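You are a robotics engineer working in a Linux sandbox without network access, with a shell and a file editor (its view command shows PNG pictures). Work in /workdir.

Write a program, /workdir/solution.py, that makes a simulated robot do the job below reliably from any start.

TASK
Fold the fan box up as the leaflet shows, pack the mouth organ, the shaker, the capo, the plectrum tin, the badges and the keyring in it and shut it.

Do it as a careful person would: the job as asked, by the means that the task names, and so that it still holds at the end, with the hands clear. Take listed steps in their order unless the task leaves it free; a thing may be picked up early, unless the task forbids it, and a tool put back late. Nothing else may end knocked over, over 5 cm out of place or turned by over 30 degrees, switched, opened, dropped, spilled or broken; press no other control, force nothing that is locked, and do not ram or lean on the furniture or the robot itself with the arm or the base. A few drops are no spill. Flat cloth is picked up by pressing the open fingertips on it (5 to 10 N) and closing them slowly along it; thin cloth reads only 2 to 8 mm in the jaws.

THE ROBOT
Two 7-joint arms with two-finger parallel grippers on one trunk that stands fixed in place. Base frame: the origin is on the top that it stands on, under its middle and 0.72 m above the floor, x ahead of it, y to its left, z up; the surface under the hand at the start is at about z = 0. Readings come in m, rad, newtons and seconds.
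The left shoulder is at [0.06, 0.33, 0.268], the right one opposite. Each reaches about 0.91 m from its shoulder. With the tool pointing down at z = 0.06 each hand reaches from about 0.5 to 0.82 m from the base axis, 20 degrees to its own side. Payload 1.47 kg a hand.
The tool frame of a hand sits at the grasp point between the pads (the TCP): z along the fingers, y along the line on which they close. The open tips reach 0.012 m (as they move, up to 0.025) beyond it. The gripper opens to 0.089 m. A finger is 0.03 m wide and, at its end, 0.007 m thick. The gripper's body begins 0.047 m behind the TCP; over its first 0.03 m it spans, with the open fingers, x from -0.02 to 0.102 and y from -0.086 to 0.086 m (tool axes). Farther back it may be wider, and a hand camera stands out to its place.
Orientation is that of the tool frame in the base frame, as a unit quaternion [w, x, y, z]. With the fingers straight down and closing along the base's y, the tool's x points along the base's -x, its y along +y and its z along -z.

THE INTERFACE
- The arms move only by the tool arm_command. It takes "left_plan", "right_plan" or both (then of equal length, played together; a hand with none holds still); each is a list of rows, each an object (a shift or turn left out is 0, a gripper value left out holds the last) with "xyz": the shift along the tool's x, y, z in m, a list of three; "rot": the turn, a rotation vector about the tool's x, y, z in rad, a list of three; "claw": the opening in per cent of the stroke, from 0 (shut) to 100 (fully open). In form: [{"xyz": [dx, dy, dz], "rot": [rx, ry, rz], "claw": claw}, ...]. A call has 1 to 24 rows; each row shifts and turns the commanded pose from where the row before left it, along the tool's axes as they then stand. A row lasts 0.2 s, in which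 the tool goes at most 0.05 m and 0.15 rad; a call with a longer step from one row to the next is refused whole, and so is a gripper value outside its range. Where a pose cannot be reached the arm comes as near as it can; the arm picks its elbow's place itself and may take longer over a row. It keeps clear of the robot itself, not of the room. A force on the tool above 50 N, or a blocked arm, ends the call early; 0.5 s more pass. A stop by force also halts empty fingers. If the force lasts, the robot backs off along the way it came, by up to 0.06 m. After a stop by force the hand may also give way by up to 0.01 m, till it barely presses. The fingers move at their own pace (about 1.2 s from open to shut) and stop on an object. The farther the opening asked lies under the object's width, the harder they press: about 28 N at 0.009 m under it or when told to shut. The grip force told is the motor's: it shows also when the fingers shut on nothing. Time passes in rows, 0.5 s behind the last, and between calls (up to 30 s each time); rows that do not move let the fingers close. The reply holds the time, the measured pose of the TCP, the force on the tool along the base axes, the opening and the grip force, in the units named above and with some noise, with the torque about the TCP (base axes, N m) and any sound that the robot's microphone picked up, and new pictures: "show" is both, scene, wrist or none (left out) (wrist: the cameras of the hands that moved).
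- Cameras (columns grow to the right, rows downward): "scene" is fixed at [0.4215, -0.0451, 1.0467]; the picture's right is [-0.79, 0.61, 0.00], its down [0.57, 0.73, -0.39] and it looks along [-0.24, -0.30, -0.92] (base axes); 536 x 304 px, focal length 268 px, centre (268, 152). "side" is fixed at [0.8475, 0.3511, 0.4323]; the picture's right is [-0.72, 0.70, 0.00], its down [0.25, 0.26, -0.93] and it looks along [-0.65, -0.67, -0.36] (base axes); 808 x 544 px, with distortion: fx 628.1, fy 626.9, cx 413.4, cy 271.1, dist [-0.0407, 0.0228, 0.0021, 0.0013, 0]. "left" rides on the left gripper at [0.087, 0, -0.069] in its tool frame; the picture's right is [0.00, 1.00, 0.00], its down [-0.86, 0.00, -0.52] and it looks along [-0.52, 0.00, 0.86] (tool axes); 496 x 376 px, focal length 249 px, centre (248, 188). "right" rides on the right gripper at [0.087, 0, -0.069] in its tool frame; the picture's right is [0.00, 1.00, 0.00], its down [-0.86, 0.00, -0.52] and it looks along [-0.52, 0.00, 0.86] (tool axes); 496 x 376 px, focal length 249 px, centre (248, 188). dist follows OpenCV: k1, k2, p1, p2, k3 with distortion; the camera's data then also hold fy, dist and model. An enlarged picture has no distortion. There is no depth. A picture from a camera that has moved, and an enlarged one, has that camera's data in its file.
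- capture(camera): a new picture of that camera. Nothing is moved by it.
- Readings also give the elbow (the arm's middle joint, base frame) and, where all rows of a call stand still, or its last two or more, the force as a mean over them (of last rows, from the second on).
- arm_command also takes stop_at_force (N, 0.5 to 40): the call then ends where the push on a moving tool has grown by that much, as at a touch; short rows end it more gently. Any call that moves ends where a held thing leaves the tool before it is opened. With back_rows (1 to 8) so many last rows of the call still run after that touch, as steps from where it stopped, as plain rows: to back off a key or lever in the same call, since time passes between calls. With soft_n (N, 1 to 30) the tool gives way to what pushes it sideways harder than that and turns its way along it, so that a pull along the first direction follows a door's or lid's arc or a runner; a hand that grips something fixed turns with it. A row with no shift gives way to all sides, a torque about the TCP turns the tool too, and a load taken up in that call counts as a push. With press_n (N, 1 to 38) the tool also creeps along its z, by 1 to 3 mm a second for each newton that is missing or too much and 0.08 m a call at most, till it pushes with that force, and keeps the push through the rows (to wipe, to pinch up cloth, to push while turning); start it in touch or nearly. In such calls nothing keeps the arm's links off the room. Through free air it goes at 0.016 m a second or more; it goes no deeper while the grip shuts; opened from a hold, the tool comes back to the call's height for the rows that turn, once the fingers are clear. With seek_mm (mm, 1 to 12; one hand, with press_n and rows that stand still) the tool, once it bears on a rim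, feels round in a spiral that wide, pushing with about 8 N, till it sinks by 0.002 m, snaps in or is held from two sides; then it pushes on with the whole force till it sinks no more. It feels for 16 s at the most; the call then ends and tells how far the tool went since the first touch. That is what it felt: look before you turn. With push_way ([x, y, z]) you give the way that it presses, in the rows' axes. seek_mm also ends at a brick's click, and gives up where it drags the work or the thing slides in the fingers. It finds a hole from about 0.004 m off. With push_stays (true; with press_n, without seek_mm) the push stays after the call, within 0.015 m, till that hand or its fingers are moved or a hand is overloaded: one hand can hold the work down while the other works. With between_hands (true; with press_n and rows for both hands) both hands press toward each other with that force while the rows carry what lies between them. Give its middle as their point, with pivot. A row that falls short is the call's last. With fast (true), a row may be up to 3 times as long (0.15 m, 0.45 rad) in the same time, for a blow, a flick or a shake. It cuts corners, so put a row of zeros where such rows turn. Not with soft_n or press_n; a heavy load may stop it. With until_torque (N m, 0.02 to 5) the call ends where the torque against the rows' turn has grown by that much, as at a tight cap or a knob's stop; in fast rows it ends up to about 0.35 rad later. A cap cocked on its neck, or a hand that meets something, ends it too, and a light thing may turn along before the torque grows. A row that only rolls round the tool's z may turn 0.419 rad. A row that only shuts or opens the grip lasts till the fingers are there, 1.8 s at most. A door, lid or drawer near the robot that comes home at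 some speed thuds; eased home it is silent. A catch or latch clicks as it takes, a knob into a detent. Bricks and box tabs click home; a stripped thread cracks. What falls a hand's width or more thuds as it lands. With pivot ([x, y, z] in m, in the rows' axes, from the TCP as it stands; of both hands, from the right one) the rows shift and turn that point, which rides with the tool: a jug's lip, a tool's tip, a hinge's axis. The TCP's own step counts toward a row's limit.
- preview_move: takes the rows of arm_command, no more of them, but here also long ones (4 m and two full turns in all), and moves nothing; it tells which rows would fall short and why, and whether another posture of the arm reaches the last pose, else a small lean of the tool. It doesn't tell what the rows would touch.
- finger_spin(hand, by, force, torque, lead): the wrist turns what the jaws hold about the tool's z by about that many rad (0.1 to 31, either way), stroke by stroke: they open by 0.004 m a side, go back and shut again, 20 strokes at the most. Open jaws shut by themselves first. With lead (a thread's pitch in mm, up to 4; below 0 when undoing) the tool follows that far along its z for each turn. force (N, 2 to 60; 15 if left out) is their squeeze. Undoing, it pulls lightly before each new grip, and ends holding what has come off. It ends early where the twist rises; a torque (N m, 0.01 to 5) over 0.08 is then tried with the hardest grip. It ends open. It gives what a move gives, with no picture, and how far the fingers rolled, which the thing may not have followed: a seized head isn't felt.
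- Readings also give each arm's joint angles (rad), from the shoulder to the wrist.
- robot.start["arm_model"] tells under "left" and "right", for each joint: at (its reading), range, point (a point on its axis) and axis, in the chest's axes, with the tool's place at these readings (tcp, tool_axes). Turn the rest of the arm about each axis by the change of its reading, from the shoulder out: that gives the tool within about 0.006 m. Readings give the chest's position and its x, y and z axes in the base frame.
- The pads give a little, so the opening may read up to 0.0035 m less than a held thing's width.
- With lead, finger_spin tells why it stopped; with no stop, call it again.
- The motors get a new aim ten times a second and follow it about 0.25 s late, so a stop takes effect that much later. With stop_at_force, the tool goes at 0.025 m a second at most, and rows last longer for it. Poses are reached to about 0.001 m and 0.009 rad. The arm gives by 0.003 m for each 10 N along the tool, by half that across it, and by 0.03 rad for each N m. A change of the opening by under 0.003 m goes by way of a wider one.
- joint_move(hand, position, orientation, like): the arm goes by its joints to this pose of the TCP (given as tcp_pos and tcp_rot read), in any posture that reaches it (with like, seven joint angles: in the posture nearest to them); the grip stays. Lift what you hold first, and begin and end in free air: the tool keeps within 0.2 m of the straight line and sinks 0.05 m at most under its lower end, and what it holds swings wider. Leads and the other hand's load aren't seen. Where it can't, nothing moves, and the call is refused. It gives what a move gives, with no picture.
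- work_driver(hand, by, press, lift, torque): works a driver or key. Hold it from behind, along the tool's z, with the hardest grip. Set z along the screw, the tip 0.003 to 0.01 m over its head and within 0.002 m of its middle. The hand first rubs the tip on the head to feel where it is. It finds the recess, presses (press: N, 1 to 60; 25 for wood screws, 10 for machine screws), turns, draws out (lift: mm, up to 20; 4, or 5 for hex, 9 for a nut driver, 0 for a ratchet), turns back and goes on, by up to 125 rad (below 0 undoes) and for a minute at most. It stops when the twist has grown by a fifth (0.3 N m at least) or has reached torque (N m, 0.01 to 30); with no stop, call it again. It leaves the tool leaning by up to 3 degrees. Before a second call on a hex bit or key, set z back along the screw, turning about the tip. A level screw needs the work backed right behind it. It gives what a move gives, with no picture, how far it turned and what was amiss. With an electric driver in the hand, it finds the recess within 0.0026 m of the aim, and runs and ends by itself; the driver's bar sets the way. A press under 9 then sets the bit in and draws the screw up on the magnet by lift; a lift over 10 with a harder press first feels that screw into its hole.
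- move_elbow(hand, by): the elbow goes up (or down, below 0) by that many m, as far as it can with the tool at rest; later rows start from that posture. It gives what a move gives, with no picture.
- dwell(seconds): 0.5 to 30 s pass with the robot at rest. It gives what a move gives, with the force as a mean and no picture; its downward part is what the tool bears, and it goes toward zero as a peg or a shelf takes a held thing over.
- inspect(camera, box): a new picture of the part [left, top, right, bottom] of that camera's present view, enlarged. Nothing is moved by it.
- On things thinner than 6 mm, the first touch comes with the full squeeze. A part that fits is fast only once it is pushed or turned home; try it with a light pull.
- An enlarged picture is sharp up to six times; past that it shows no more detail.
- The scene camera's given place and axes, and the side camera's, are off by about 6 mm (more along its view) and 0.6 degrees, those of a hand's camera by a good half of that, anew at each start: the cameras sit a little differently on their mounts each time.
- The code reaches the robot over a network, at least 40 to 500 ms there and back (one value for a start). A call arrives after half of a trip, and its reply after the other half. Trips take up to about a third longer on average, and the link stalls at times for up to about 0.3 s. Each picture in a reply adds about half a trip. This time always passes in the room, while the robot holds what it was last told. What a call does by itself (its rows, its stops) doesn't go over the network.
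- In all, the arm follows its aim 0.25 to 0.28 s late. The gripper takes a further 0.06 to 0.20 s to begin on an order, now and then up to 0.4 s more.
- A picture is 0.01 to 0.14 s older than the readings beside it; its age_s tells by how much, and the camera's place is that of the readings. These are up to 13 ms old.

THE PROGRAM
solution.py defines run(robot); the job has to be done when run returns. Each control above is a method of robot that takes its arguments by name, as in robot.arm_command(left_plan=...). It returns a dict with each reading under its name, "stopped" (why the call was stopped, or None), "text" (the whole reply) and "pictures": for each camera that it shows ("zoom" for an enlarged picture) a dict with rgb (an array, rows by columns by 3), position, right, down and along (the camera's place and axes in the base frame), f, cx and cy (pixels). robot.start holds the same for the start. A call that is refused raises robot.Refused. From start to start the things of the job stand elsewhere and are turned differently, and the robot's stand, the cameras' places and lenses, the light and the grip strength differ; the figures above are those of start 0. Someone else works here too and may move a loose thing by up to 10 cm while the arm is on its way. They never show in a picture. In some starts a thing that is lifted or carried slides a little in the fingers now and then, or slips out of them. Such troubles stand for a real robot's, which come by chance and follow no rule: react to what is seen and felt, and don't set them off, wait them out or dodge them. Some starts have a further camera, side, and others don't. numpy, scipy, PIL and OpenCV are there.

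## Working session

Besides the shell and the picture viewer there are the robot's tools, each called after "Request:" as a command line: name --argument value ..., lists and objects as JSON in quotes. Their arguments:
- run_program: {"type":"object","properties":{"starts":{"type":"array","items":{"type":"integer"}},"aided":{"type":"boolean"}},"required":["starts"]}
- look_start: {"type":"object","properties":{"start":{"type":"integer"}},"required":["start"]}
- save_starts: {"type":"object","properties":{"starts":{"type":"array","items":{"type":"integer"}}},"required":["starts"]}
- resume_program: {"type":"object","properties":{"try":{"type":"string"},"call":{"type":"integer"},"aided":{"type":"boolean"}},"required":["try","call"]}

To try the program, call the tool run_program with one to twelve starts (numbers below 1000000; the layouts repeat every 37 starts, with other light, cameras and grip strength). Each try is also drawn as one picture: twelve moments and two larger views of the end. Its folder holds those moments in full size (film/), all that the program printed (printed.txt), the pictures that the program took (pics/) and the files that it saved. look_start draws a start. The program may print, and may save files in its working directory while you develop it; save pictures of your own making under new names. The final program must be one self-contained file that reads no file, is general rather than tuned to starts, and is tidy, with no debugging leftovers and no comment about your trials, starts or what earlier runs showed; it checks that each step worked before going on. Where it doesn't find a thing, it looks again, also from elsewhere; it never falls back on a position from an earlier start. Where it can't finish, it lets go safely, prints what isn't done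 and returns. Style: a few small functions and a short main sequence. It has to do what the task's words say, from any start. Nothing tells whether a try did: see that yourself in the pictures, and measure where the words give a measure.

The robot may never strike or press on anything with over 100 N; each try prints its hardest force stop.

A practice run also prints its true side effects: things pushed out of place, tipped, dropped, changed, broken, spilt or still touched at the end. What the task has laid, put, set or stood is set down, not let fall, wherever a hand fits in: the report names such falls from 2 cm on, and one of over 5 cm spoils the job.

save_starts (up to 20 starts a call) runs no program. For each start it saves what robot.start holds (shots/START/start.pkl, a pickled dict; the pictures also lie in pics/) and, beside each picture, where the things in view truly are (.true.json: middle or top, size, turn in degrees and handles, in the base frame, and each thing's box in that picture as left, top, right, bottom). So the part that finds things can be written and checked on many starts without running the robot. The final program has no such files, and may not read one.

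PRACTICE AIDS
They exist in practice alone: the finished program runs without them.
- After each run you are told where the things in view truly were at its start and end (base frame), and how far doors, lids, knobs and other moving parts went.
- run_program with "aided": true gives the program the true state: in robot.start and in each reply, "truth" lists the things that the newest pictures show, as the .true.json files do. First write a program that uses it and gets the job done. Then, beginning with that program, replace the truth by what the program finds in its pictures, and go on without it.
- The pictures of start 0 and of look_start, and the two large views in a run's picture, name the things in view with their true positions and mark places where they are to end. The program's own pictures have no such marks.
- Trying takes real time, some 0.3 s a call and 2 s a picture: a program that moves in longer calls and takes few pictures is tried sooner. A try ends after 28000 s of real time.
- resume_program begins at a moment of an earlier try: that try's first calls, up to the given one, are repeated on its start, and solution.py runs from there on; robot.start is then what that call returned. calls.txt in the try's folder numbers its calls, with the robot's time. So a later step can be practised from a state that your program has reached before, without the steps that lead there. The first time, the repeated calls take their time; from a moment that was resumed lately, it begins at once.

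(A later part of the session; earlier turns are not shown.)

```bash
cd /workdir && cat dev/fold.py
```

```text
# ---------------------------------------------------------------- folding

RIM = np.array([[sx * 0.092, y, 0.048] for sx in (1, -1) for y in np.arange(-0.14, 0.141, 0.02)]
               + [[sx * 0.0925, y, 0.04] for sx in (1, -1) for y in np.arange(0.18, 0.31, 0.02)]
               + [[sx * x, sy * 0.088, 0.047] for sx in (1, -1) for sy in (1, -1) for x in (0.045, 0.065, 0.085)])


def standing(folds):
    """Points of the card that stand off the desk when it is folded so."""
    points = Box(0, 0, 0).folded(folds).points()
    return points[points[:, 2] > 0.025]


def clears(pose, upright):
    """Whether the hand, but for its fingertips, stays off these points of upright card."""
    return gap(pose.p + HAND[2:, :3] @ pose.R.T, HAND[2:, 3], upright, 0.003) > 0


def holds(points, away, upright=RIM):
    """Poses of shut fingertips on the card at the points, leaning roughly away from the work."""
    leans = [(away, 12), (away, 30)] + [(turn(Z, a) @ away, 30) for a in (-90, -45, 45, 90)]
    poses = [tips_at(np.r_[point[:2], CARD], down(turn(Z, a) @ X, *lean))
             for point in points for a in (0, 90, 180, 270) for lean in leans]
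    return [pose for pose in poses if clears(pose, upright)]


def hold_and_reach(bench, job, push=-14 * Z):
    """One hand holds the card down; the other comes to the start of its way, which is returned.
    Should the step have to be done again, another way and another hold are preferred."""
    arms, box, (work, hold) = bench.arms, bench.box, bench.plan(job, bench.box)
    way = [[box.pose(pose) for pose in stroke] for stroke in job.ways[work.index]]
    job.costs[work.index] += 0.004
    if hold:
        job.costs[:, hold.index] += 0.004
        pose = box.pose(job.holds[hold.index])
        bench.approach(hold, lifted(pose, 0.04))
        arms.press(hold.hand, pose, box.R @ push)
    else:
        arms.park(other_hand(work.hand))
    bench.approach(work, way[0][0], other_holds=bool(hold))
    return work.hand, way


def round_crease(first, last, r, last_r=None, out=0.0, z=0.0):
    """Pairs of distance out from a crease and height, on an arc round it."""
    return [(r * cos(a) + out, r * sin(a) + z) for r, a in zip(np.linspace(r, last_r or r, 9), np.linspace(first, last, 9))]


def scoop_job(name, width, along, inside, bend, o=0.05, first=32):
    """A pad meets the edge of a flat panel, lifts it by friction and bends it upright. Then the shut
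    fingertips lay it over and take it down by its free edge."""
    hinge, out = PANELS[name].hinge, PANELS[name].out
    lift = [((width - 0.008) * cos(a), (width - 0.008) * sin(a)) for a in range(0, first + 1, 8)]
    sweep = [(width + 0.011, 0.025)] + round_crease(70, 128, width - 0.011, out=0.009, z=0.001)
    sweep += [(width * cos(a) + 0.004, width * sin(a) - 0.0005) for a in (131, 141, 152, 163)]

    def way(start, R):
        strokes = [[tips_at(start + out * d + Z * z, R, o, out) for d, z in stroke]
                   for stroke in ([(width + 0.009, 0.006), (width + 0.009, 0)], lift, bend)]
        return strokes + [[tips_at(start + out * d + Z * z, R) for d, z in sweep]] * name.endswith(('side', 'wing'))
    side = np.cross(Z, out)
    starts = [hinge + abs(side) * s for s in along]
    ways = [way(start, turn(out, slant) @ down(camera * side, out, 6)) for start in starts for camera in (1, -1) for slant in (0, -25, 25)]
    poses = [holds([start - out * d for d in inside], -out) for start in starts]
    in_line = np.equal.outer(np.arange(len(ways)) // 6, [k for k, some in enumerate(poses) for _ in some])
    slanted = np.arange(len(ways))[:, None] % 3 > 0
    return Job(ways, sum(poses, []), ~in_line + 0.006 * slanted)


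def push_edge(bench, hand, start, pose, inward, newtons):
    """Sets the pad on the desk and pushes it against the card's edge; returns how far past the pose it had to go."""
    arms, on_desk = bench.arms, bench.desk.depth(bench.desk.top, lower_tip(start)) > 0
    idle, extra = arms.force(hand), 0.0
    for sink in (0.0022, 0.0033, 0.0044) if on_desk else (0.0005,):
        arms.go(hand, moved(start, -sink * Z), step=0.002, rest=2)
        if (arms.force(hand) - idle)[2] > 2:
            break
    sink += 0.0002 * newtons * max(0, inward @ arms.to_shoulder(hand))
    for _ in range(4):
        arms.go(hand, moved(pose, inward * extra - sink * Z), step=0.004, rest=2)
        missing = newtons + (arms.force(hand) - idle) @ inward
        if missing < 2:
            break
        extra += min(missing / 1500, 0.005)
    return extra if missing < newtons / 2 else None


def lift_edge(bench, hand, hover, desk, lift, inward, newtons):
    """A first short lift leaves the edge off the desk, so that the pad can then take it from lower down."""
    arms = bench.arms
    for more in (0, 1, 3, 5):
        arms.settle(hand, hover)
        idle = arms.force(hand)
        extra = push_edge(bench, hand, desk, lift[0], inward, newtons + more)
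        if extra is None:
            arms.shift(hand, 0.01 * Z)
            continue
        arms.go(hand, [moved(pose, inward * extra) for pose in lift[1:]], step=0.008, rest=2)
        lifting = (idle - arms.force(hand)) @ inward > 1.5
        arms.go(hand, [moved(lift[-1], -0.03 * inward), moved(hover, 0.02 * Z - 0.005 * inward)])
        if lifting:
            return extra
    raise Trouble('the pad slips off the edge of the card')


def lay_over(arms, hand, sweep, out):
    """Card springs back by half, so the panel is bent as far as it goes."""
    arms.go(hand, [lifted(arms.aim[hand], 0.09), lifted(sweep[0], 0.09)._replace(o=None)])
    arms.shut(hand)
    arms.go(hand, sweep[:-4])
    arms.follow(hand, sweep[-4:], out)
    for _ in range(4):
        if arms.force(hand)[2] < 16:
            arms.shift(hand, -0.003 * Z + 0.001 * arms.to_shoulder(hand), step=0.003, rest=2)
    arms.go(hand, moved(sweep[-4], 0.03 * Z - 0.01 * out), step=0.012)


def scoop(bench, job, name, newtons=17):
    arms, angle, out = bench.arms, bench.box[name], PANELS[name].out
    hand, ((hover, desk), lift, bend, *sweep) = hold_and_reach(bench, job, newtons * (0.35 * out - 1.8 * Z))
    inward = bench.box.R @ -out
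    if angle < 38 or not sweep:
        extra = lift_edge(bench, hand, hover, desk, lift, inward, newtons) if angle < 8 else 0.004
        arms.go(hand, hover)
        arms.go(hand, [desk, moved(bend[0], inward * extra / 2)], step=0.005)
        arms.go(hand, [moved(pose, inward * extra / 2) for pose in bend[1:]], step=0.015, rest=2)
        arms.go(hand, [bend[-2], bend[-3]])
    if sweep:
        lay_over(arms, hand, sweep[0], -inward)
    arms.rise(hand)


def against(point, push, R, off=0.0):
    """Shut fingertips at the back of an upright panel through the point, to be pushed that way."""
    thick = abs(push @ R[:, 0]) * 0.015 + abs(push @ R[:, 1]) * 0.01 + max(0, -push @ R[:, 2]) * (0.052 - point[2])
    return tips_at(point - push * (thick + CARD / 2 + off), R)


def ear_job(name, first=-45, last=165, spots=(0.03, 0.115), upright=RIM):
    """Shut fingertips sweep an upright ear round its crease. They never overhang it, push low down and rise
    on the way, so that the side does not lean in and the ear's tip does not dig into the card under it."""
    sx, sy = np.sign(PANELS[name].hinge[:2])

    def at(R, angle, off=0.0):
        along, across = sy * Y * cos(angle) - sx * X * sin(angle), -sx * X * cos(angle) - sy * Y * sin(angle)
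        return against(np.array([sx * 0.0965, sy * 0.088, np.interp(angle, (40, 96), (0.007, 0.014))]) + along * 0.04, across, R, off)
    leans = [(X, 0), (sx * X, 20), (sx * X + sy * Y, 20), (sy * Y, 20)] + [(-sx * X, 20)] * (first > 0)
    turns = [R for a in (0, 90, 180, 270) for lean in leans for R in [down(turn(Z, a) @ X, *lean)] if R[2, 0] > -0.1]
    ways = [[[at(R, first - 20, 0.006)] + [at(R, angle) for angle in np.linspace(first, last, 20)]] for R in turns]
    points = [(-sx * x, -sy * y) for x in (-0.03, 0.03) for y in spots]
    return Job(ways, holds(points, unit([-0.5 * sx, -sy, 0]), upright), 0.008 * abs(np.array(turns)[:, :1, 1]))


def fold_ear(bench, job, name):
    hand, (sweep,) = hold_and_reach(bench, job, -18 * Z)
    bench.arms.go(hand, sweep[1:-3], stop_at_force=8)
    bench.arms.go(hand, sweep[-3:], stop_at_force=12)
    bench.arms.go(hand, sweep[:-9:-2] + [sweep[8]])
    bench.arms.rise(hand)


def press_ear(bench, job, name):
    fold_ear(bench, job, name)
    bench.pressed.add(name)


def on_creases(start, lengths, angles, s, off):
    """The point s along the last panel and off outside it, in a chain of three creases from the floor's edge at start."""
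    turned = np.cumsum([*angles, -90])
    y, z = np.array([*lengths, s, off]) @ np.column_stack([cos(turned), sin(turned)])
    return np.array([0, start + np.sign(start) * y, CARD / 2 + z])


def on_front(wall, rim, inner, s):
    return on_creases(-0.0915, (0.051, 0.0065), (wall, rim, inner), s, 0)


def on_lid(wall, lid, flap, s, off=0.0):
    return on_creases(0.0915, (0.051, 0.1731), (wall, lid, flap), s, off)


def leaning(camera, slant, lean):
    """Fingers that close along the box's y, slanted toward its side and leaning toward its front."""
    return turn(X, lean) @ turn(Y, slant) @ down(camera * X)


def finger_at(point, side, R, o):
    """The pose with the tip of the finger toward the box's front (side -1) or back (side 1) at the point."""
    return Pose(point - R @ [0, side * np.sign(R[1, 1]) * o / 2, tip(o)], R, o)


def curl_job():
    """The fingers hold the inner wall and half the rim, and take the front wall and the rim through these angles."""
    states = ((42, 17), (36, 45), (30, 70), (26, 90), (24, 105))
    return Job([[[Pose(on_front(wall, rim, 0, tip(CARD) * cos(slant) + 0.014 * abs(sin(slant)) - 0.004), leaning(camera, slant, 90 - wall - rim), 0.07)
                  for wall, rim in states]] for camera in (1, -1) for slant in (0, -20, 20)])


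def curl(bench, job, name):
    hand, (path,) = hold_and_reach(bench, job)
    with bench.arms.pinching(hand, 0.05):
        bench.arms.go(hand, [pose._replace(o=0) for pose in path[1:] + path[-2:0:-1]])
    bench.arms.rise(hand)


def square_job(name):
    return Job([[[moved(grip, -0.008 * Z)] * 2] for grip in wall_grips([name])])


def square(bench, job, name):
    """A pinch leaves the side upright."""
    hand, ((grip, _),) = hold_and_reach(bench, job)
    with bench.arms.pinching(hand, grip.o):
        bench.pressed.add(name)
    bench.arms.rise(hand)


def lock_job():
    """The outer fingertip stands the wall up while the inner one rolls the inner wall over the ears and down.
    The pinch then rocks, so that the inner pad draws the tabs off the floor on their way to the slots."""
    reach = [(0.105, 0.035, 50, 0.05), (0.05, 0.04, 50, 0.05), (0.022, 0.045, 50, 0.05)]
    roll = [(0.004, 0.046 - 0.001 * k, 50 - 10 * k, 0.05 - 0.0036 * k) for k in range(6)]
    roll += [(0.003, z, 0, o) for z, o in ((0.037, 0.028), (0.033, 0.025), (0.028, 0.024), (0.022, 0.024), (0.016, 0.024))]

    def way(camera, slant):
        strokes = [[finger_at(np.array([0, -0.0915 - d, z]), -1, leaning(camera, slant, lean), o) for d, z, lean, o in stroke] for stroke in (reach, roll)]
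        return strokes + [[Pose(np.array([0, -0.0875, 0.035]) - 0.008 * R[:, 2], R, 0.034) for lean in (-17, -4) for R in [leaning(camera, slant, lean)]]]
    return Job([way(camera, slant) for camera in (1, -1) for slant in (0, -12, 12)], holds([(x, y) for x in (-0.03, 0.03) for y in (0.04, 0.115)], Y))


def pinch_home(bench, hand, tilted, upright):
    """Pinches the inner wall home and presses the rim till the tabs click."""
    arms = bench.arms
    arms.go(hand, tilted)
    arms.rise(other_hand(hand))
    arms.go(hand, tilted._replace(o=0.02), rest=2)
    with arms.pinching(hand, upright.o):
        arms.go(hand, Pose(upright.p, upright.R, 0), step=0.0005, rest=2)
    arms.go(hand, lifted(upright, 0.1))
    arms.shut(hand)
    arms.press(hand, Pose(bench.box.point([0, -0.087, 0.055]) - upright.R[:, 2] * tip(0), upright.R, 0), -12 * Z)
    arms.rise(hand)


def lock(bench, job, name):
    arms, (hand, (reach, roll, (tilted, upright))) = bench.arms, hold_and_reach(bench, job)
    if bench.box.rolled():
        arms.go(hand, [lifted(reach[0], 0.12), lifted(upright, 0.1)._replace(o=0.045)])
        arms.go(hand, upright._replace(o=0.045), stop_at_force=8)
    else:
        arms.heard.clear()
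        arms.go(hand, reach)
        arms.follow(hand, roll, bench.box.R @ Y)
    pinch_home(bench, hand, tilted, upright)


def back_job():
    """Held by its flap, the lid has its crease broken and then draws the back wall up."""
    states = [(0, 0, 0), (1, 12, 4), (2, 24, 8), (3, 36, 12), (15, 30, 12), (30, 24, 14), (45, 18, 18), (60, 15, 25),
              (72, 13, 31), (83, 12, 38), (92, 12, 44)]
    paths = [[Pose(on_lid(wall, lid, 90 + lean - wall - lid, 0.042), leaning(camera, slant, lean), 0) for wall, lid, lean in states]
             for camera in (1, -1) for slant in (0, -20, 20)]
    ways = [[[moved(path[0], 0.012 * Y)._replace(o=0.085)], path] for path in paths]
    raised = standing({**LOCKED, 'back wall': 90, 'lid': 18, 'flap': 45, 'right wing': 100, 'left wing': 100})
    return Job(ways, holds([(x, y) for x in (-0.03, 0, 0.03) for y in (-0.02, 0.005, 0.03)], -Y, raised))


def raise_back(bench, job, name):
    arms, (hand, (_, path)) = bench.arms, hold_and_reach(bench, job, -20 * Z)
    arms.go(hand, path[0]._replace(o=0.03), step=0.003)
    arms.height = 0.29
    with arms.pinching(hand, 0.085):
        arms.go(hand, path[1:], step=0.012, rest=2)
        arms.go(hand, path[-2:5:-1], step=0.02)
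    arms.rise(hand)
```

```bash
cd /workdir && cat dev/pack.py dev/shut.py dev/main.py dev/trace.py
```

```text
# ---------------------------------------------------------------- packing

CARRY = 0.095


def bottom_at(bench, point):
    """The height of what a thing at this point lies on."""
    on_card = cdist([point[:2]], bench.box.points()[:, :2]).min() < 0.012
    return BOARD[2] if bench.desk.depth(bench.desk.board, point) > 0 else CARD * on_card


def spot(bench, view, item, near, reach):
    """Notes where the view shows the item, if it does."""
    score, place = find_item(view, item, near, reach, bottom_at(bench, near))
    if score > 0.5:
        bench.places[item] = place
    return score > 0.5


def seek(bench, item):
    """Looks for the item on the board, in the box and between the two."""
    board, box = bench.desk.middle_of_board, bench.box.c
    for target in (board, box, (board + box) / 2, board + 0.1 * X, board - 0.1 * Y, board + 0.1 * Y, bench.box.point(0.2 * Y)):
        view = bench.view_from_above(target, bench.arms.height + 0.08)
        for other in ITEMS:
            if other not in bench.places:
                spot(bench, view, other, target, 0.2)
        if item in bench.places:
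            return
    raise Trouble('the %s is not to be seen' % item.name)


def slot_of(item, frame, flip=0):
    return Frame(*frame.point([*item.slot[:2], 0])[:2], frame.yaw + item.slot[2] + flip)


def is_packed(bench, item):
    if item not in bench.places:
        return False
    place, slot = bench.places[item], slot_of(item, bench.box)
    askew = abs(sin(place.yaw - slot.yaw)) * (item.size[0] - item.size[1])
    return np.linalg.norm(place.c - slot.c) + askew / 2 < 0.012


def pack_ways(bench, item, frame):
    """Pairs of poses at which the item is taken and set down, and what speaks against each."""
    (length, width, _), place = item.size, bench.places[item]
    upright = frame.point(bench.box.local([p for p in bench.box.points() if p[2] > 0.02]))
    shifts, turns = ([0], (0, 45, 90, 135)) if length == width else (np.array([0, -0.35, 0.35]) * (length - 0.02), [0])
    grips = [tips_at(np.array([shift, 0, 0.004]), leaning(camera, slant, 0), width)
             for shift in shifts for camera in (1, -1) for slant in (0, -15, 15, -30, 30)]
    ways = [(Frame(*place.c[:2], place.yaw + turned).pose(moved(grip, bottom_at(bench, place.c) * Z)), slot_of(item, frame, flip).pose(moved(grip, CARD * Z)))
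            for turned in turns for grip in grips if grip.R[2, 0] > -0.3 for flip in (0, 180)]
    blocked = [not all(clears(lifted(put, z), upright) for z in (0, 0.07, 0.11, 0.15)) for _, put in ways]
    return ways, np.array([0.05 * tilt(take) + 0.3 * np.linalg.norm((take.p - place.c)[:2]) for take, _ in ways]) + blocked


def plan_pack(item, bench, frame):
    """The plan for taking the item, and the postures through which it is carried to the box."""
    if item not in bench.places:
        return Plan(None, None, None, 1.0), None
    planner, (ways, costs), best = bench.planner, pack_ways(bench, item, frame), []
    things, lid = planner.things, [[*frame.point(p), 0.01] for p in bench.box.local(bench.box.points()[::3]) if p[2] > 0.06]
    planner.things, o = np.vstack([bench.desk.sheet_balls, *lid]), item.size[1] + 0.016
    for hand in HANDS:
        (first, taking, *_), (last, putting, *_) = (
            planner.rate(hand, [[lifted(pose._replace(o=o), z) for z in (CARRY, 0, 0.15)] for pose in poses]) for poses in zip(*ways))
        postures = np.linspace(first, last, 11)
        carrying = planner.clearance(hand, postures.reshape(-1, 7), np.full(postures.size // 7, o))[0].reshape(11, -1).min(0)
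        room = np.min([taking, putting, carrying], 0) - (costs >= 1)
        score = planner.worth(room) - costs - 0.001 * abs(last - first)[:, 6]
        best.append((score.max(), Plan(hand, score.argmax(), first[score.argmax()], room[score.argmax()]), postures[:, score.argmax()]))
    planner.things = things
    return max(best, key=lambda b: b[0])[1:]


def take_up(bench, item, plan):
    """Looks once more from close above the item and grips it; returns the poses for taking it and setting it down."""
    arms, hand, o = bench.arms, plan.hand, item.size[1] + 0.018
    (take, _), before = pack_ways(bench, item, bench.box)[0][plan.index], bench.places.pop(item)
    arms.park(other_hand(hand))
    arms.over(plan, take._replace(o=OPEN))
    arms.go(hand, lifted(take)._replace(o=None))
    if not spot(bench, bench.picture(hand), item, before.c, 0.13) or np.linalg.norm(bench.places[item].c - before.c) > 0.02:
        raise Trouble('the %s has been moved' % item.name)
    bench.places[item] = Frame(*bench.places[item].c[:2], before.yaw + (bench.places[item].yaw - before.yaw + 90) % 180 - 90)
    take, put = pack_ways(bench, item, bench.box)[0][plan.index]
    arms.grip(hand, o)
    arms.go(hand, lifted(take, take.p[2] + 0.03)._replace(o=o))
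    arms.go(hand, take._replace(o=o), stop_at_force=6)
    del bench.places[item]
    if not 0.012 < arms.grip(hand, 0) < item.size[1] + 0.006:
        arms.grip(hand, o)
        raise Trouble('the fingers missed the %s' % item.name)
    return take, put


def pack(item, bench):
    arms = bench.arms
    if item not in bench.places:
        return seek(bench, item)
    plan, postures = plan_pack(item, bench, bench.box)
    hand, (take, put) = plan.hand, take_up(bench, item, plan)
    arc = [Pose(np.r_[p[:2], CARRY], R, None) for p, R in zip(*bench.planner.arms[hand].forward(postures[1:-1])[:2])]
    try:
        arms.go(hand, [pose._replace(o=None) for pose in [lifted(take, CARRY), *arc, lifted(put, CARRY), lifted(put, put.p[2] + 0.025)]], carrying=True)
        arms.move(hand, moved(put, -0.002 * Z)._replace(o=None), carrying=True, stop_at_force=4)
    finally:
        arms.grip(hand, max(arms.pose(hand).o, item.size[1] - 0.002) + 0.008)
    arms.rise(hand)
    view = bench.picture(hand)
    bench.know(fit([view], bench.box, reaches=(8, 4, 2)))
    spot(bench, view, item, slot_of(item, bench.box).c, 0.05)


# ---------------------------------------------------------------- shutting

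def tuck_ways():
    """Shut fingertips stand before the box while its lid is swung over. Then, astride the lid's front crease,
    one fingertip lowers the lid while the other tucks the flap in."""
    def rear(wall, lid):
        return on_lid(wall, lid, 0, -0.018, CARD / 2)

    def astride(lid, flap):
        chord = rear(88, lid) - on_lid(88, lid, flap, 0.026, CARD / 2)
        return rear(88, lid), np.degrees(np.arctan2(chord[2], chord[1])), np.linalg.norm(chord)

    def way(camera, slant):
        stop = against(np.array([0, -0.0915, 0.025]), Y, leaning(camera, slant, 30), -0.002)
        strokes = [[finger_at(point, 1, leaning(camera, slant, lean), o) for point, lean, o in stroke] for stroke in (take, tuck, home)]
        return [[moved(stop, -0.025 * Y), stop], [moved(stop, 0.18 * Z - 0.025 * Y), lifted(strokes[0][0], 0.21)]] + strokes
    take = [astride(lid, flap) for lid, flap in ((54, 62), (64, 55))]
    tuck = [astride(lid, flap) for lid, flap in ((66, 62), (69, 75), (72, 90), (75, 102), (78, 102), (81, 98))]
    home = [(rear(89, lid), lean, 0.036) for lid, lean in ((82, 20), (85, 5), (91, 0))]
    return [way(camera, slant) for camera in (1, -1) for slant in (0, -15, 15)]


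def swing_ways():
    """Shut fingertips swing the lid over from behind, and then stand behind the back wall."""
    steps = ((15, 0, 0.163), (28, 4, 0.163), (40, 7, 0.163), (52, 10, 0.158), (64, 12, 0.143), (76, 14, 0.125),
             (86, 18, 0.108), (88, 30, 0.105), (88, 45, 0.105), (88, 60, 0.105))
    turns = [turn(Y, slant) @ down(camera, Y, 35) for camera in (X, -X, Y) for slant in (0, -15, 15, -30, 30)]
    return [[[Pose(on_lid(wall, lid, 0, s - 0.1731, 0.011) - R[:, 2] * tip(0), R, 0) for wall, lid, s in steps],
             [against(np.array([0, 0.0925, 0.03]), -Y, R)]] for R in turns]


def plan_shut(tucks, swings, bench, frame):
    costs = 0.03 * np.add.outer([tilt(way[-1][-1]) for way in tucks], [tilt(way[0][0]) for way in swings])
    return bench.planner.together([[frame.pose(pose) for pose in outline(way)] for way in tucks],
                                  [[frame.pose(pose) for pose in [lifted(swing[0]), *swing[::3], *stop]] for swing, stop in swings], costs, 2)


def shut(tucks, swings, bench):
    arms, back, (work, hold) = bench.arms, bench.box.R @ Y, plan_shut(tucks, swings, bench, bench.box)
    before, (up, over), take, tuck, home, swing, (stop,) = ([bench.box.pose(pose) for pose in stroke] for stroke in tucks[work.index] + swings[hold.index])
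    bench.approach(work, before[0])
    arms.go(work.hand, before[1], step=0.006)
    bench.approach(hold, moved(swing[0], back * 0.03), other_holds=True)
    arms.go(hold.hand, swing, step=0.015)
    arms.go(work.hand, [before[0], up, over], rest=4)
    arms.go(work.hand, take, step=0.015)
    arms.go(hold.hand, [moved(swing[-1], 0.12 * back), moved(stop, back * 0.025)])
    arms.go(hold.hand, stop, step=0.006, rest=2)
    for pose in tuck + home:
        arms.go(work.hand, pose, step=0.008, rest=2)
        if np.linalg.norm(arms.force(work.hand)) > 20:
            raise Trouble('the lid jams')
    arms.rise(work.hand)
    arms.shift(hold.hand, back * 0.02, step=0.006)


# ---------------------------------------------------------------- the job

def fold(name, job, act, least, choices=None):
    """The step that is done once the named panel stands at the least angle."""
    return Step(name, name, lambda bench, frame: bench.plan(job, frame), lambda bench: act(bench, job, name),
                lambda bench: bench.box[name] > least, choices or [angles(name, 0, 130)])


def flap(name, width, along, inside, least):
    ears = [ear for ear, panel in PANELS.items() if panel.parent == name]
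    choices = [crossed(angles(name, 0, 130), [dict.fromkeys(ears, angle) for angle in (0, -20, -40)[:len(ears) + 1]])]
    return fold(name, scoop_job(name, width, along, inside, round_crease(0, 96, width - 0.008)), scoop, least, choices)


def ear_choices(name):
    return [crossed(angles(name, -50, 110, 8), angles(PANELS[name].parent, 74, 94, 10))]


def once_more(name, job, act, least):
    """The step in which a panel that has sprung back a little is pressed again."""
    return fold(name, job, act, least)._replace(done=lambda bench: name in bench.pressed and bench.box[name] > least)


def stages():
    """The steps in the leaflet's order; within a stage the order is free."""
    def both(panel):
        return ['right ' + panel, 'left ' + panel]
    rolls = [{'rim': rim, 'inner wall': inner} for rim, inner in ((0, 0), (15, 0), (50, 0), (45, 60), (85, 95))]
    fronts = [crossed(angles('front wall', 0, 96), rolls)]
    lids = crossed(angles('back wall', 0, 90, 10), crossed(angles('lid', 0, 90, 10), [{'flap': 45}]))
    backs = [lids + [{'back wall': 89, 'lid': 92, 'flap': angle} for angle in (60, 88)], angles('flap', 20, 110)]
    front = scoop_job('front wall', 0.1055, (0,), (0.15, 0.2), round_crease(0, 96, 0.098, 0.078), 0.085, 48)
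    ways = tuck_ways(), swing_ways()
    return [[flap(name, 0.051, (-0.05, 0, 0.05), (0.115, 0.14), 80) for name in both('side')],
            *([fold(name, ear_job(name), fold_ear, 68, ear_choices(name)) for name in both(ear)] for ear in ('front ear', 'back ear')),
            [fold('front wall', front, partial(scoop, newtons=14), 28, fronts)],
            [fold('inner wall', curl_job(), curl, 0, fronts)._replace(done=lambda bench: bench.box['rim'] + bench.box['inner wall'] > 33)],
            [once_more(name, square_job(name), square, 80) for name in both('side')],
            [fold('front wall', lock_job(), lock, 0, fronts)._replace(
                name='tabs', done=lambda bench: bench.box.rolled() and bench.arms.heard.count('click') >= 2)],
            [once_more(name, ear_job(name, 65, 166, (0.01, 0.04), np.vstack([RIM, standing(LOCKED)])), press_ear, 80) for name in both('back ear')],
            [flap(name, 0.0425, (-0.014, 0.016, 0.046), (0.085, 0.115), 86) for name in both('wing')],
            [flap('flap', 0.0425, (-0.03, 0, 0.03), (0.115, 0.14), 28)],
            [fold('back wall', back_job(), raise_back, 18, backs)],
            *([Step(item.name, 'floor', partial(plan_pack, item), partial(pack, item), partial(is_packed, item=item), None)] for item in ITEMS),
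            [Step('lid', 'floor', partial(plan_shut, *ways), partial(shut, *ways),
                  lambda bench: min(bench.box[name] for name in ('back wall', 'lid', 'flap')) > 78, backs)]]


def work_through(bench, stage, later):
    """Does a step of the stage, or makes room for one, and looks at what came of it, till all are done."""
    trouble, unseen = 'the card does not stay', None
    for _ in range(6 + 3 * len(stage)):
        try:
            if unseen is not None:
                bench.look(unseen)
            rooms = sorted(((step.plan(bench, bench.box)[0].room, step) for step in stage if not step.done(bench)), key=lambda r: -r[0])
            if not rooms:
                return
            (room, step), unseen = rooms[0], ()
            room *= bench.leeway(bench.box)[0] > -0.01
            if room > ROOM or not bench.make_room([step for _, step in rooms] + later, room):
                unseen = step.choices
                step.act(bench)
        except Trouble as error:
            trouble = error
            for hand in HANDS:
                with suppress(Trouble):
                    bench.arms.park(hand)
    raise Trouble(trouble)


def run(robot):
    bench, todo = Bench(robot), stages()
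    try:
        bench.survey()
        while todo:
            work_through(bench, todo[0], sum(todo[1:], []))
            todo.pop(0)
    except Trouble as trouble:
        print('Stopped, because %s. Not done: %s.' % (trouble, ', '.join(step.name for step in sum(todo, []))))
    for hand in HANDS:
        with suppress(Trouble):
            bench.arms.rise(hand)


# ================================================================ development overlay
import time as _time, pickle as _pickle, traceback as _tb
from PIL import Image
np.set_printoptions(suppress=True, precision=4, linewidth=200)
_F, _B, TRUTH, _T0 = [], [], {}, _time.time()
SHORT = {n: ''.join(w[0] for w in n.split()) for n in NAMES}; SHORT.update({'lid': 'lid', 'flap': 'flap', 'rim': 'rim'})
TRUE_NAME = {'rim': 'wall top', 'flap': 'lid flap', 'left wing': 'left lid wing', 'right wing': 'right lid wing'}
def log(*a, loud=False):
    if not _F: _F.append(open('log.txt', 'w'))
    s = 't%4.0f n%3d ' % (_B[0].arms.reading['time'] if _B else 0, _N[0]) + ' '.join(str(x) for x in a)
    _F[0].write(s + '\n'); _F[0].flush()
    if loud: print(s[:150])
_N = [0]
def _wrap(owner, name, after=None, before=None):
    table = globals() if owner is None else None
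    f = table[name] if table else getattr(owner, name)
    def g(*a, **k):
        if before: before(*a, **k)
        r = f(*a, **k)
        if after: after(r, *a, **k)
        return r
    table.__setitem__(name, g) if table else setattr(owner, name, g)
Frame.__repr__ = lambda f: '(%.4f, %.4f, %.1f)' % (f.c[0], f.c[1], f.yaw)
def _trouble(self, *a): Exception.__init__(self, *a); log('TROUBLE', *a, loud=True)
Trouble.__init__ = _trouble
_wrap(Bench, '__init__', after=lambda r, b, robot: _B.append(b))
def _called(r, arms, control, **k):
    _N[0] += 1
    for t in r.get('truth') or []: TRUTH[t['name']] = dict(t, n=_N[0])
    for l in r['text'].split('\n'):
        if 'heard' in l or 'short' in l: log('     ', l[:200])
    if r.get('stopped'): log('      stopped', [x for x in k if 'plan' in x] or control, r['stopped'][:160])
    if control in ('arm_command', 'joint_move'):
        _C.append('n%d t%.0f %s %s ' % (_N[0], r['time'], control[:5], [x[0] + str(len(v)) for x, v in k.items() if 'plan' in x] or k['hand'][0]) + ' | '.join(
            '%s p%s F%s o%.4f' % (h[0], np.array(r[h + '_tcp_pos']), arms.force(h), r[h + '_opening']) for h in HANDS) + '\n')
        open('moves.txt', 'a').write(_C[-1])
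_C = []
_wrap(Arms, 'call', after=_called)
_V, _D = [], []
def _pic(view, bench, hand): _V.append((_N[0], hand, view))
_wrap(Bench, 'picture', after=_pic)
def _overlay(view, box):
    im = view.picture['rgb'].copy(); m, k, px, n, off, c = seen_edges(view, box, 3)
    for p, o, cc in zip(px.round().astype(int), off, c): im[p[1], p[0]] = (255, 255, 0) if cc > 0.2 else (255, 0, 0)
    return im
def _known(r, bench, box):
    t = TRUTH.get('fan box'); fresh = lambda t: t and t['n'] > _N[0] - 3
    s = ' '.join('%s=%.0f' % (SHORT[n], box[n]) + ('/%.0f' % tt['now'] if fresh(tt) else '') for n in NAMES[1:]
                 for tt in [TRUTH.get('fan box ' + TRUE_NAME.get(n, n))] if abs(box[n]) > 3 or fresh(tt) and abs(tt['now']) > 3)
    views = [v for n, h, v in _V[-2:] if n > _N[0] - 2]
    log('  box', box, 'agree %.2f' % agreement(views, box) if views else '', '' if not fresh(t) else 'err %s %.1f' % (((box.c - t['centre'])[:2] * 1000).round(1), (box.yaw - t['yaw'] + 180) % 360 - 180), s)
    if views: Image.fromarray(np.hstack([_overlay(v, box) for v in views])).save('%04d_look.jpg' % _N[0], quality=92)
    _pickle.dump(dict(box=(*box.c[:2], box.yaw, box.angles), lenses={h: tuple(l) for h, l in bench.lenses.items()}, desk=None if _D else _D.append(1) or bench.desk.__dict__, squared=bench.pressed, heard=bench.arms.heard,
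                      places={i.name: (*p.c[:2], p.yaw) for i, p in bench.places.items()}, truth=TRUTH,
                      views=[(h, v.picture, v.clear.astype(np.float16)) for n, h, v in _V[-2:]]), open('%04d_state.pkl' % _N[0], 'wb'))
    del _V[:-2]
_wrap(Bench, 'know', after=_known)
def _planned(r, bench, job, *a):
    pass
def _reach(bench, job, *a):
    w, h = bench.plan(job, bench.box); log('  plan', w.hand, w.index, h and h.index, 'room %.3f' % w.room)
_wrap(None, 'hold_and_reach', before=_reach)
_wrap(None, 'work_through', before=lambda b, stage, later: log('STAGE', [s.name for s in stage], 'real %.0f' % (_time.time() - _T0)))
_wrap(Bench, 'station', after=lambda r, b, steps, patience: log('  station', [s.name for s in steps], '%.3f' % r[0], r[1], 'real %.0f' % (_time.time() - _T0)))
_wrap(None, 'push_edge', after=lambda r, b, hand, *a: log('    edge', r and round(r, 4), b.arms.force(hand)))
_wrap(None, 'find_item', after=lambda r, v, item, *a: log('    item', item.name, '%.2f' % r[0], r[1], TRUTH.get(item.name, {}).get('centre', ''), TRUTH.get(item.name, {}).get('yaw', '')))
_wrap(None, 'take_up', before=lambda b, item, plan: log('  take', item.name, plan.hand, plan.index, 'room %.3f' % plan.room))
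_wrap(Bench, 'check', after=lambda r, b, hand, reach: log('    check %d %.2f' % (reach, agreement([_V[-1][2]], b.box, reach))))
_wrap(Arms, 'route', after=lambda r, arms, hand, q: len(r) != 1 and log('    route', hand, len(r)))
_run = run
def run(robot):
    try: _run(robot)
    except Exception: log(_tb.format_exc()); print(_tb.format_exc()[-600:])
    log('END real %.0f' % (_time.time() - _T0), loud=True)
```

```bash
cd /workdir && ls runs | tail -12; cat runs/062_start0/log.txt | tail -20; tail -25 runs/062_start0/moves.txt | cut -c1-220; cat /tmp/p.py; cat dev/mkresume.py; cat dev/peek.py; cat show.sh; cat /tmp/ed.py; nproc; free -g
```

```text
058_start0
059_start0
060_start0
061_start0
061_start1
061_start11
061_start15
061_start2
061_start4
061_start6
061_start8
062_start0
t 645 n323   box (0.2978, -0.0377, 40.0)   fw=37 rim=13 iw=31 rs=90 rfe=85 rbe=83 ls=91 lfe=86 lbe=84
t 648 n325       peek r [ -2.2 -82.1  40.3] [-0.7  5.5  4.5] o0.0356 | [-0. -4.  2.] fw=90 rim=97 iw=60 rfe=90 rbe=83 lfe=90 lbe=83
t 650 n327       peek l [ 52.2 116.2 152.3] [-0.6 -0.3 -0.1] o0.0002 | [-1. -6.  2.] fw=90 rim=97 iw=60 rs=90 rfe=90 rbe=83 ls=90 lfe=90
t 652 n329       peek r [ -0.5 -85.5  41.9] [-0.4 -0.6  7.2] o0.0278 | [ 0. -5.  2.] fw=91 rim=76 iw=91 rs=90 rfe=92 rbe=83 ls=90 lfe=92
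t 654 n331       peek r [ -0.3 -85.6  42.3] [-0.6 -3.1  9.9] o0.0183 | [1. 0. 2.] fw=90 rim=70 iw=110 rs=90 rfe=90 rbe=83 ls=90 lfe=90
t 656 n333       peek r [ -1.7 -86.4  41. ] [0.2 1.6 4.7] o0.0110 | [-0.  1.  2.] fw=90 rim=70 iw=110 rs=90 rfe=90 rbe=83 ls=90 lfe=90
t 659 n335       peek r [ -1.9 -86.5  40.8] [ 0.2 -0.1  0.3] o0.0335 | [-1.  2.  2.] fw=90 rim=76 iw=102 rs=90 rfe=90 rbe=83 ls=90 lfe=90
t 660 n337       peek r [ -2.8 -82.8  96.8] [ 0.1 -0.2  0.6] o0.0335 | [-1.  2.  2.] fw=90 rim=77 iw=102 rs=90 rfe=90 rbe=83 ls=90 lfe=90
t 662 n339       peek r [ -2.5 -81.9  96.8] [ 0.  -0.1  0.2] o0.0000 | [-1.  2.  2.] fw=90 rim=77 iw=102 rs=90 rfe=90 rbe=83 ls=90 lfe=90
t 664 n341       peek r [ -2.8 -84.3  84.8] [ 0.3 -0.3 -0.3] o0.0000 | [-1.  2.  2.] fw=90 rim=77 iw=102 rs=90 rfe=90 rbe=83 ls=90 lfe=90
t 667 n342       heard: click, click
t 667 n343       peek r [  1.  -85.5  78.9] [-3.1  2.   9.1] o0.0000 | [-0.  1.  2.] fw=90 rim=81 iw=98 rs=90 rfe=90 rbe=83 ls=90 lfe=90
t 668 n345       peek r [  1.  -85.5  78.9] [-1.2  1.   8.8] o0.0000 | [-0.  1.  2.] fw=90 rim=81 iw=98 rs=90 rfe=90 rbe=83 ls=90 lfe=90
t 670 n347       peek r [  1.1 -85.5  78.9] [-2.2  1.  10.8] o0.0000 | [-0.  1.  2.] fw=90 rim=81 iw=98 rs=90 rfe=90 rbe=83 ls=90 lfe=90
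t 672 n349       peek r [ -0.8 -78.  155.2] [-0.1 -0.9  0.2] o0.0000 | [-0.  1.  2.] fw=90 rim=81 iw=98 rfe=90 rbe=83 lfe=90 lbe=83
t 672 n349 END
n324 t648 arm_c ['r3'] l p[0.2126 0.037  0.0313] F[ 1.1 -1.  10.9] o0.0002 | r p[ 0.3488 -0.102   0.0403] F[-4.1  3.8  4.5] o0.0356
n326 t650 arm_c ['l4'] l p[0.2632 0.0849 0.1523] F[-0.3 -0.6 -0.1] o0.0002 | r p[ 0.3503 -0.1035  0.0403] F[-0.5  1.9  3.9] o0.0356
n328 t652 arm_c ['r3'] l p[0.2634 0.085  0.1523] F[ 0.03 -0.04 -0.29] o0.0002 | r p[ 0.3523 -0.1036  0.0419] F[ 0.1  -0.67  7.16] o0.0278
n330 t654 arm_c ['r1'] l p[0.2634 0.0849 0.1523] F[0.14 0.02 0.08] o0.0002 | r p[ 0.3525 -0.1035  0.0423] F[ 1.49 -2.78  9.91] o0.0183
n332 t656 arm_c ['r6'] l p[0.2635 0.0849 0.1523] F[-0.08 -0.11 -0.12] o0.0002 | r p[ 0.3519 -0.105   0.041 ] F[-0.93  1.35  4.7 ] o0.0110
n334 t659 arm_c ['r1'] l p[0.2635 0.0849 0.1522] F[-0.01  0.12 -0.05] o0.0002 | r p[ 0.3519 -0.1052  0.0408] F[0.21 0.04 0.34] o0.0335
n336 t660 arm_c ['r2'] l p[0.2634 0.0849 0.1522] F[-0.5  0.2  0.2] o0.0002 | r p[ 0.3488 -0.103   0.0968] F[ 0.2 -0.1  0.6] o0.0335
n338 t662 arm_c ['r1'] l p[0.2635 0.0849 0.1522] F[-0.02  0.1   0.  ] o0.0002 | r p[ 0.3485 -0.1021  0.0968] F[ 0.1  -0.08  0.16] o0.0000
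n340 t664 arm_c ['r4'] l p[0.2634 0.0849 0.1522] F[-0.3  -0.08 -0.1 ] o0.0002 | r p[ 0.3498 -0.1041  0.0848] F[ 0.43 -0.02 -0.28] o0.0000
n342 t667 arm_c ['r7'] l p[0.2634 0.0849 0.1523] F[0.16 0.23 0.19] o0.0002 | r p[ 0.3535 -0.1026  0.0789] F[-3.64 -0.45  9.09] o0.0000
n344 t668 arm_c ['r3'] l p[0.2634 0.0849 0.1523] F[-0.11 -0.28 -0.32] o0.0002 | r p[ 0.3535 -0.1026  0.0789] F[-1.53 -0.01  8.78] o0.0000
n346 t670 arm_c ['r3'] l p[0.2634 0.0849 0.1523] F[-0.3   0.21  0.12] o0.0002 | r p[ 0.3535 -0.1025  0.0789] F[-2.3  -0.64 10.76] o0.0000
n348 t672 arm_c ['r3'] l p[0.2634 0.0849 0.1522] F[0.7 0.1 0.4] o0.0002 | r p[ 0.3473 -0.098   0.1552] F[ 0.5 -0.8  0.2] o0.0000
_peeking('pinch_home'); _READY[0]=1
def run(robot):
    _N[0] = 323
    robot.start['arm_model'] = _S['model']
    bench = Bench(robot); bench.look = lambda *a: None; _restore(bench)
    way = lock_job().ways[0]
    bench.arms.aim['right'] = bench.arms.aim['right']._replace(o=None)
    pinch_home(bench, 'right', *[bench.box.pose(p) for p in way[2]])
    log('END')
"""mkresume.py RUN CALL FIRST_STAGE [LAST_STAGE] [peek]: builds solution.py that goes on from that call of that run."""
import sys, glob, pickle, zlib, base64, subprocess, re, os
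import numpy as np
run, call, first = sys.argv[1], int(sys.argv[2]), int(sys.argv[3]); last = int(sys.argv[4]) if len(sys.argv) > 4 else 99
extra = sys.argv[5:]
ns = {}; exec(open('/workdir/dev/aid.py').read().split('\n')[-2], ns)
def states(run):
    parent = '/workdir/runs/%s/parent.txt' % run
    fs = sorted(glob.glob('/workdir/runs/%s/*_state.pkl' % run))
    return fs
fs = states(run); desk = None
for f in fs[:2]:
    desk = desk or pickle.load(open(f, 'rb'))['desk']
st = pickle.load(open([f for f in fs if int(os.path.basename(f)[:4]) <= call][-1], 'rb'))
heard = ['click'] * sum(l.count('click') for l in open('/workdir/runs/%s/log.txt' % run) if 'heard' in l and int(re.search(r'n *(\d+)', l).group(1)) <= call)
desk = {k: (v.astype(np.float16).tolist() if 0 else v) for k, v in desk.items()}
blob = dict(box=st['box'], lenses=st['lenses'], squared=st['squared'], places=st['places'], desk=desk, heard=st.get('heard', heard), model=ns['MODEL'])
open('/tmp/resume.py', 'w').write('''
import zlib as _z, base64 as _b
_S = _pickle.loads(_z.decompress(_b.b64decode(%r)))
def _restore(bench):
    bench.desk = Desk.__new__(Desk); bench.desk.__dict__.update(_S['desk'])
    for h, l in _S['lenses'].items(): bench.lenses[h] = Lens(*l)
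    bench.pressed, bench.arms.heard = _S['squared'], _S['heard']
    for it in ITEMS:
        if it.name in _S['places']: bench.places[it] = Frame(*_S['places'][it.name])
    box = Box(*_S['box'])
    bench.know(box.folded(LOCKED) if box.rolled() else box)
    if not box['lid'] > 3 and not _S['places']: bench.look(stages()[0][0].choices or ())
Bench.survey = _restore
_stages = stages
stages = lambda: _stages()[%d:%d]
_run2 = run
def run(robot):
    _N[0] = %d
    if 'left_tcp_pos' not in robot.start: robot.start.update(robot.dwell(seconds=0.5)); _N[0] += 1
    robot.start['arm_model'] = _S['model']
    _run2(robot)
''' % (base64.b64encode(zlib.compress(pickle.dumps(blob), 9)).decode(), first, last + 1, call))
subprocess.run(['/workdir/build.sh', 'dev/trace.py', '/tmp/resume.py'] + extra)
# truth after every arm_command inside the named functions
_PEEK = [0]
def _peeking(name):
    f = globals()[name]
    def g(*a, **k):
        _PEEK[0] += 1
        try: return f(*a, **k)
        finally: _PEEK[0] -= 1
    globals()[name] = g
def _peek(r, arms, control, **k):
    if _PEEK[0] and control == 'arm_command' and min(r['left_tcp_pos'][2], r['right_tcp_pos'][2]) < 0.3 and _READY[0]:
        t = {x['name']: x for x in arms.robot.capture(camera='scene').get('truth', [])}; _N[0] += 1
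        b = _B[0].box; h = [x for x in HANDS if x + '_plan' in k][0]
        log('      peek', h[0], (b.local(arms.pose(h).p) * 1000).round(1), (arms.force(h) @ b.R).round(1), 'o%.4f' % arms.pose(h).o, '|', (b.local(t['fan box']['centre']) * 1000).round(0) if 'fan box' in t else '',
            ' '.join('%s=%.0f' % (SHORT[n], tt['now']) for n in NAMES[1:] for tt in [t.get('fan box ' + TRUE_NAME.get(n, n))] if tt and abs(tt['now']) > 1))
_READY = [0]
_wrap(Arms, 'call', after=_peek)
_wrap(None, 'hold_and_reach', before=lambda *a: _READY.__setitem__(0, 0), after=lambda *a: _READY.__setitem__(0, 1))
#!/bin/bash
# show.sh RUN [from n] [to n]
grep -v "check\|route\|left the tool;\|stopped \[" /workdir/runs/$1/log.txt | awk -v a=${2:-0} -v b=${3:-99999} '{n=substr($0,8,4)+0} n>=a&&n<=b' | sed -E 's/^t *[0-9]+ //; s/ fw=90[0-9/]* rim=85[0-9/]* iw=95[0-9/]*/ LOCK/; s/ (rs|ls|rfe|lfe)=90(\/(89|90))?\b//g; s/\(stopped in row ([0-9]+) [^:]*: (.{40}).*/row \1 \2/; s/agree /a/; s/ real [0-9]+//; s/([0-9]\.[0-9]{3})[0-9]/\1/g; s/right/r/g; s/left/l/g; s/  +/ /g' | cut -c1-${W:-170}
def sub(f, a, b, count=1):
    p='/workdir/dev/%s.py'%f; s=open(p).read()
    assert s.count(a)>=1, (f, a)
    assert count!=1 or s.count(a)==1, ('multiple', f, a)
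    open(p,'w').write(s.replace(a,b))
def between(f, a, z, b):
    p='/workdir/dev/%s.py'%f; s=open(p).read()
    i=s.index(a); j=s.index(z,i) if z else len(s)
    open(p,'w').write(s[:i]+b+s[j:])
2
               total        used        free      shared  buff/cache   available
Mem:               3           0           3           0           0           3
Swap:              0           0           0
```

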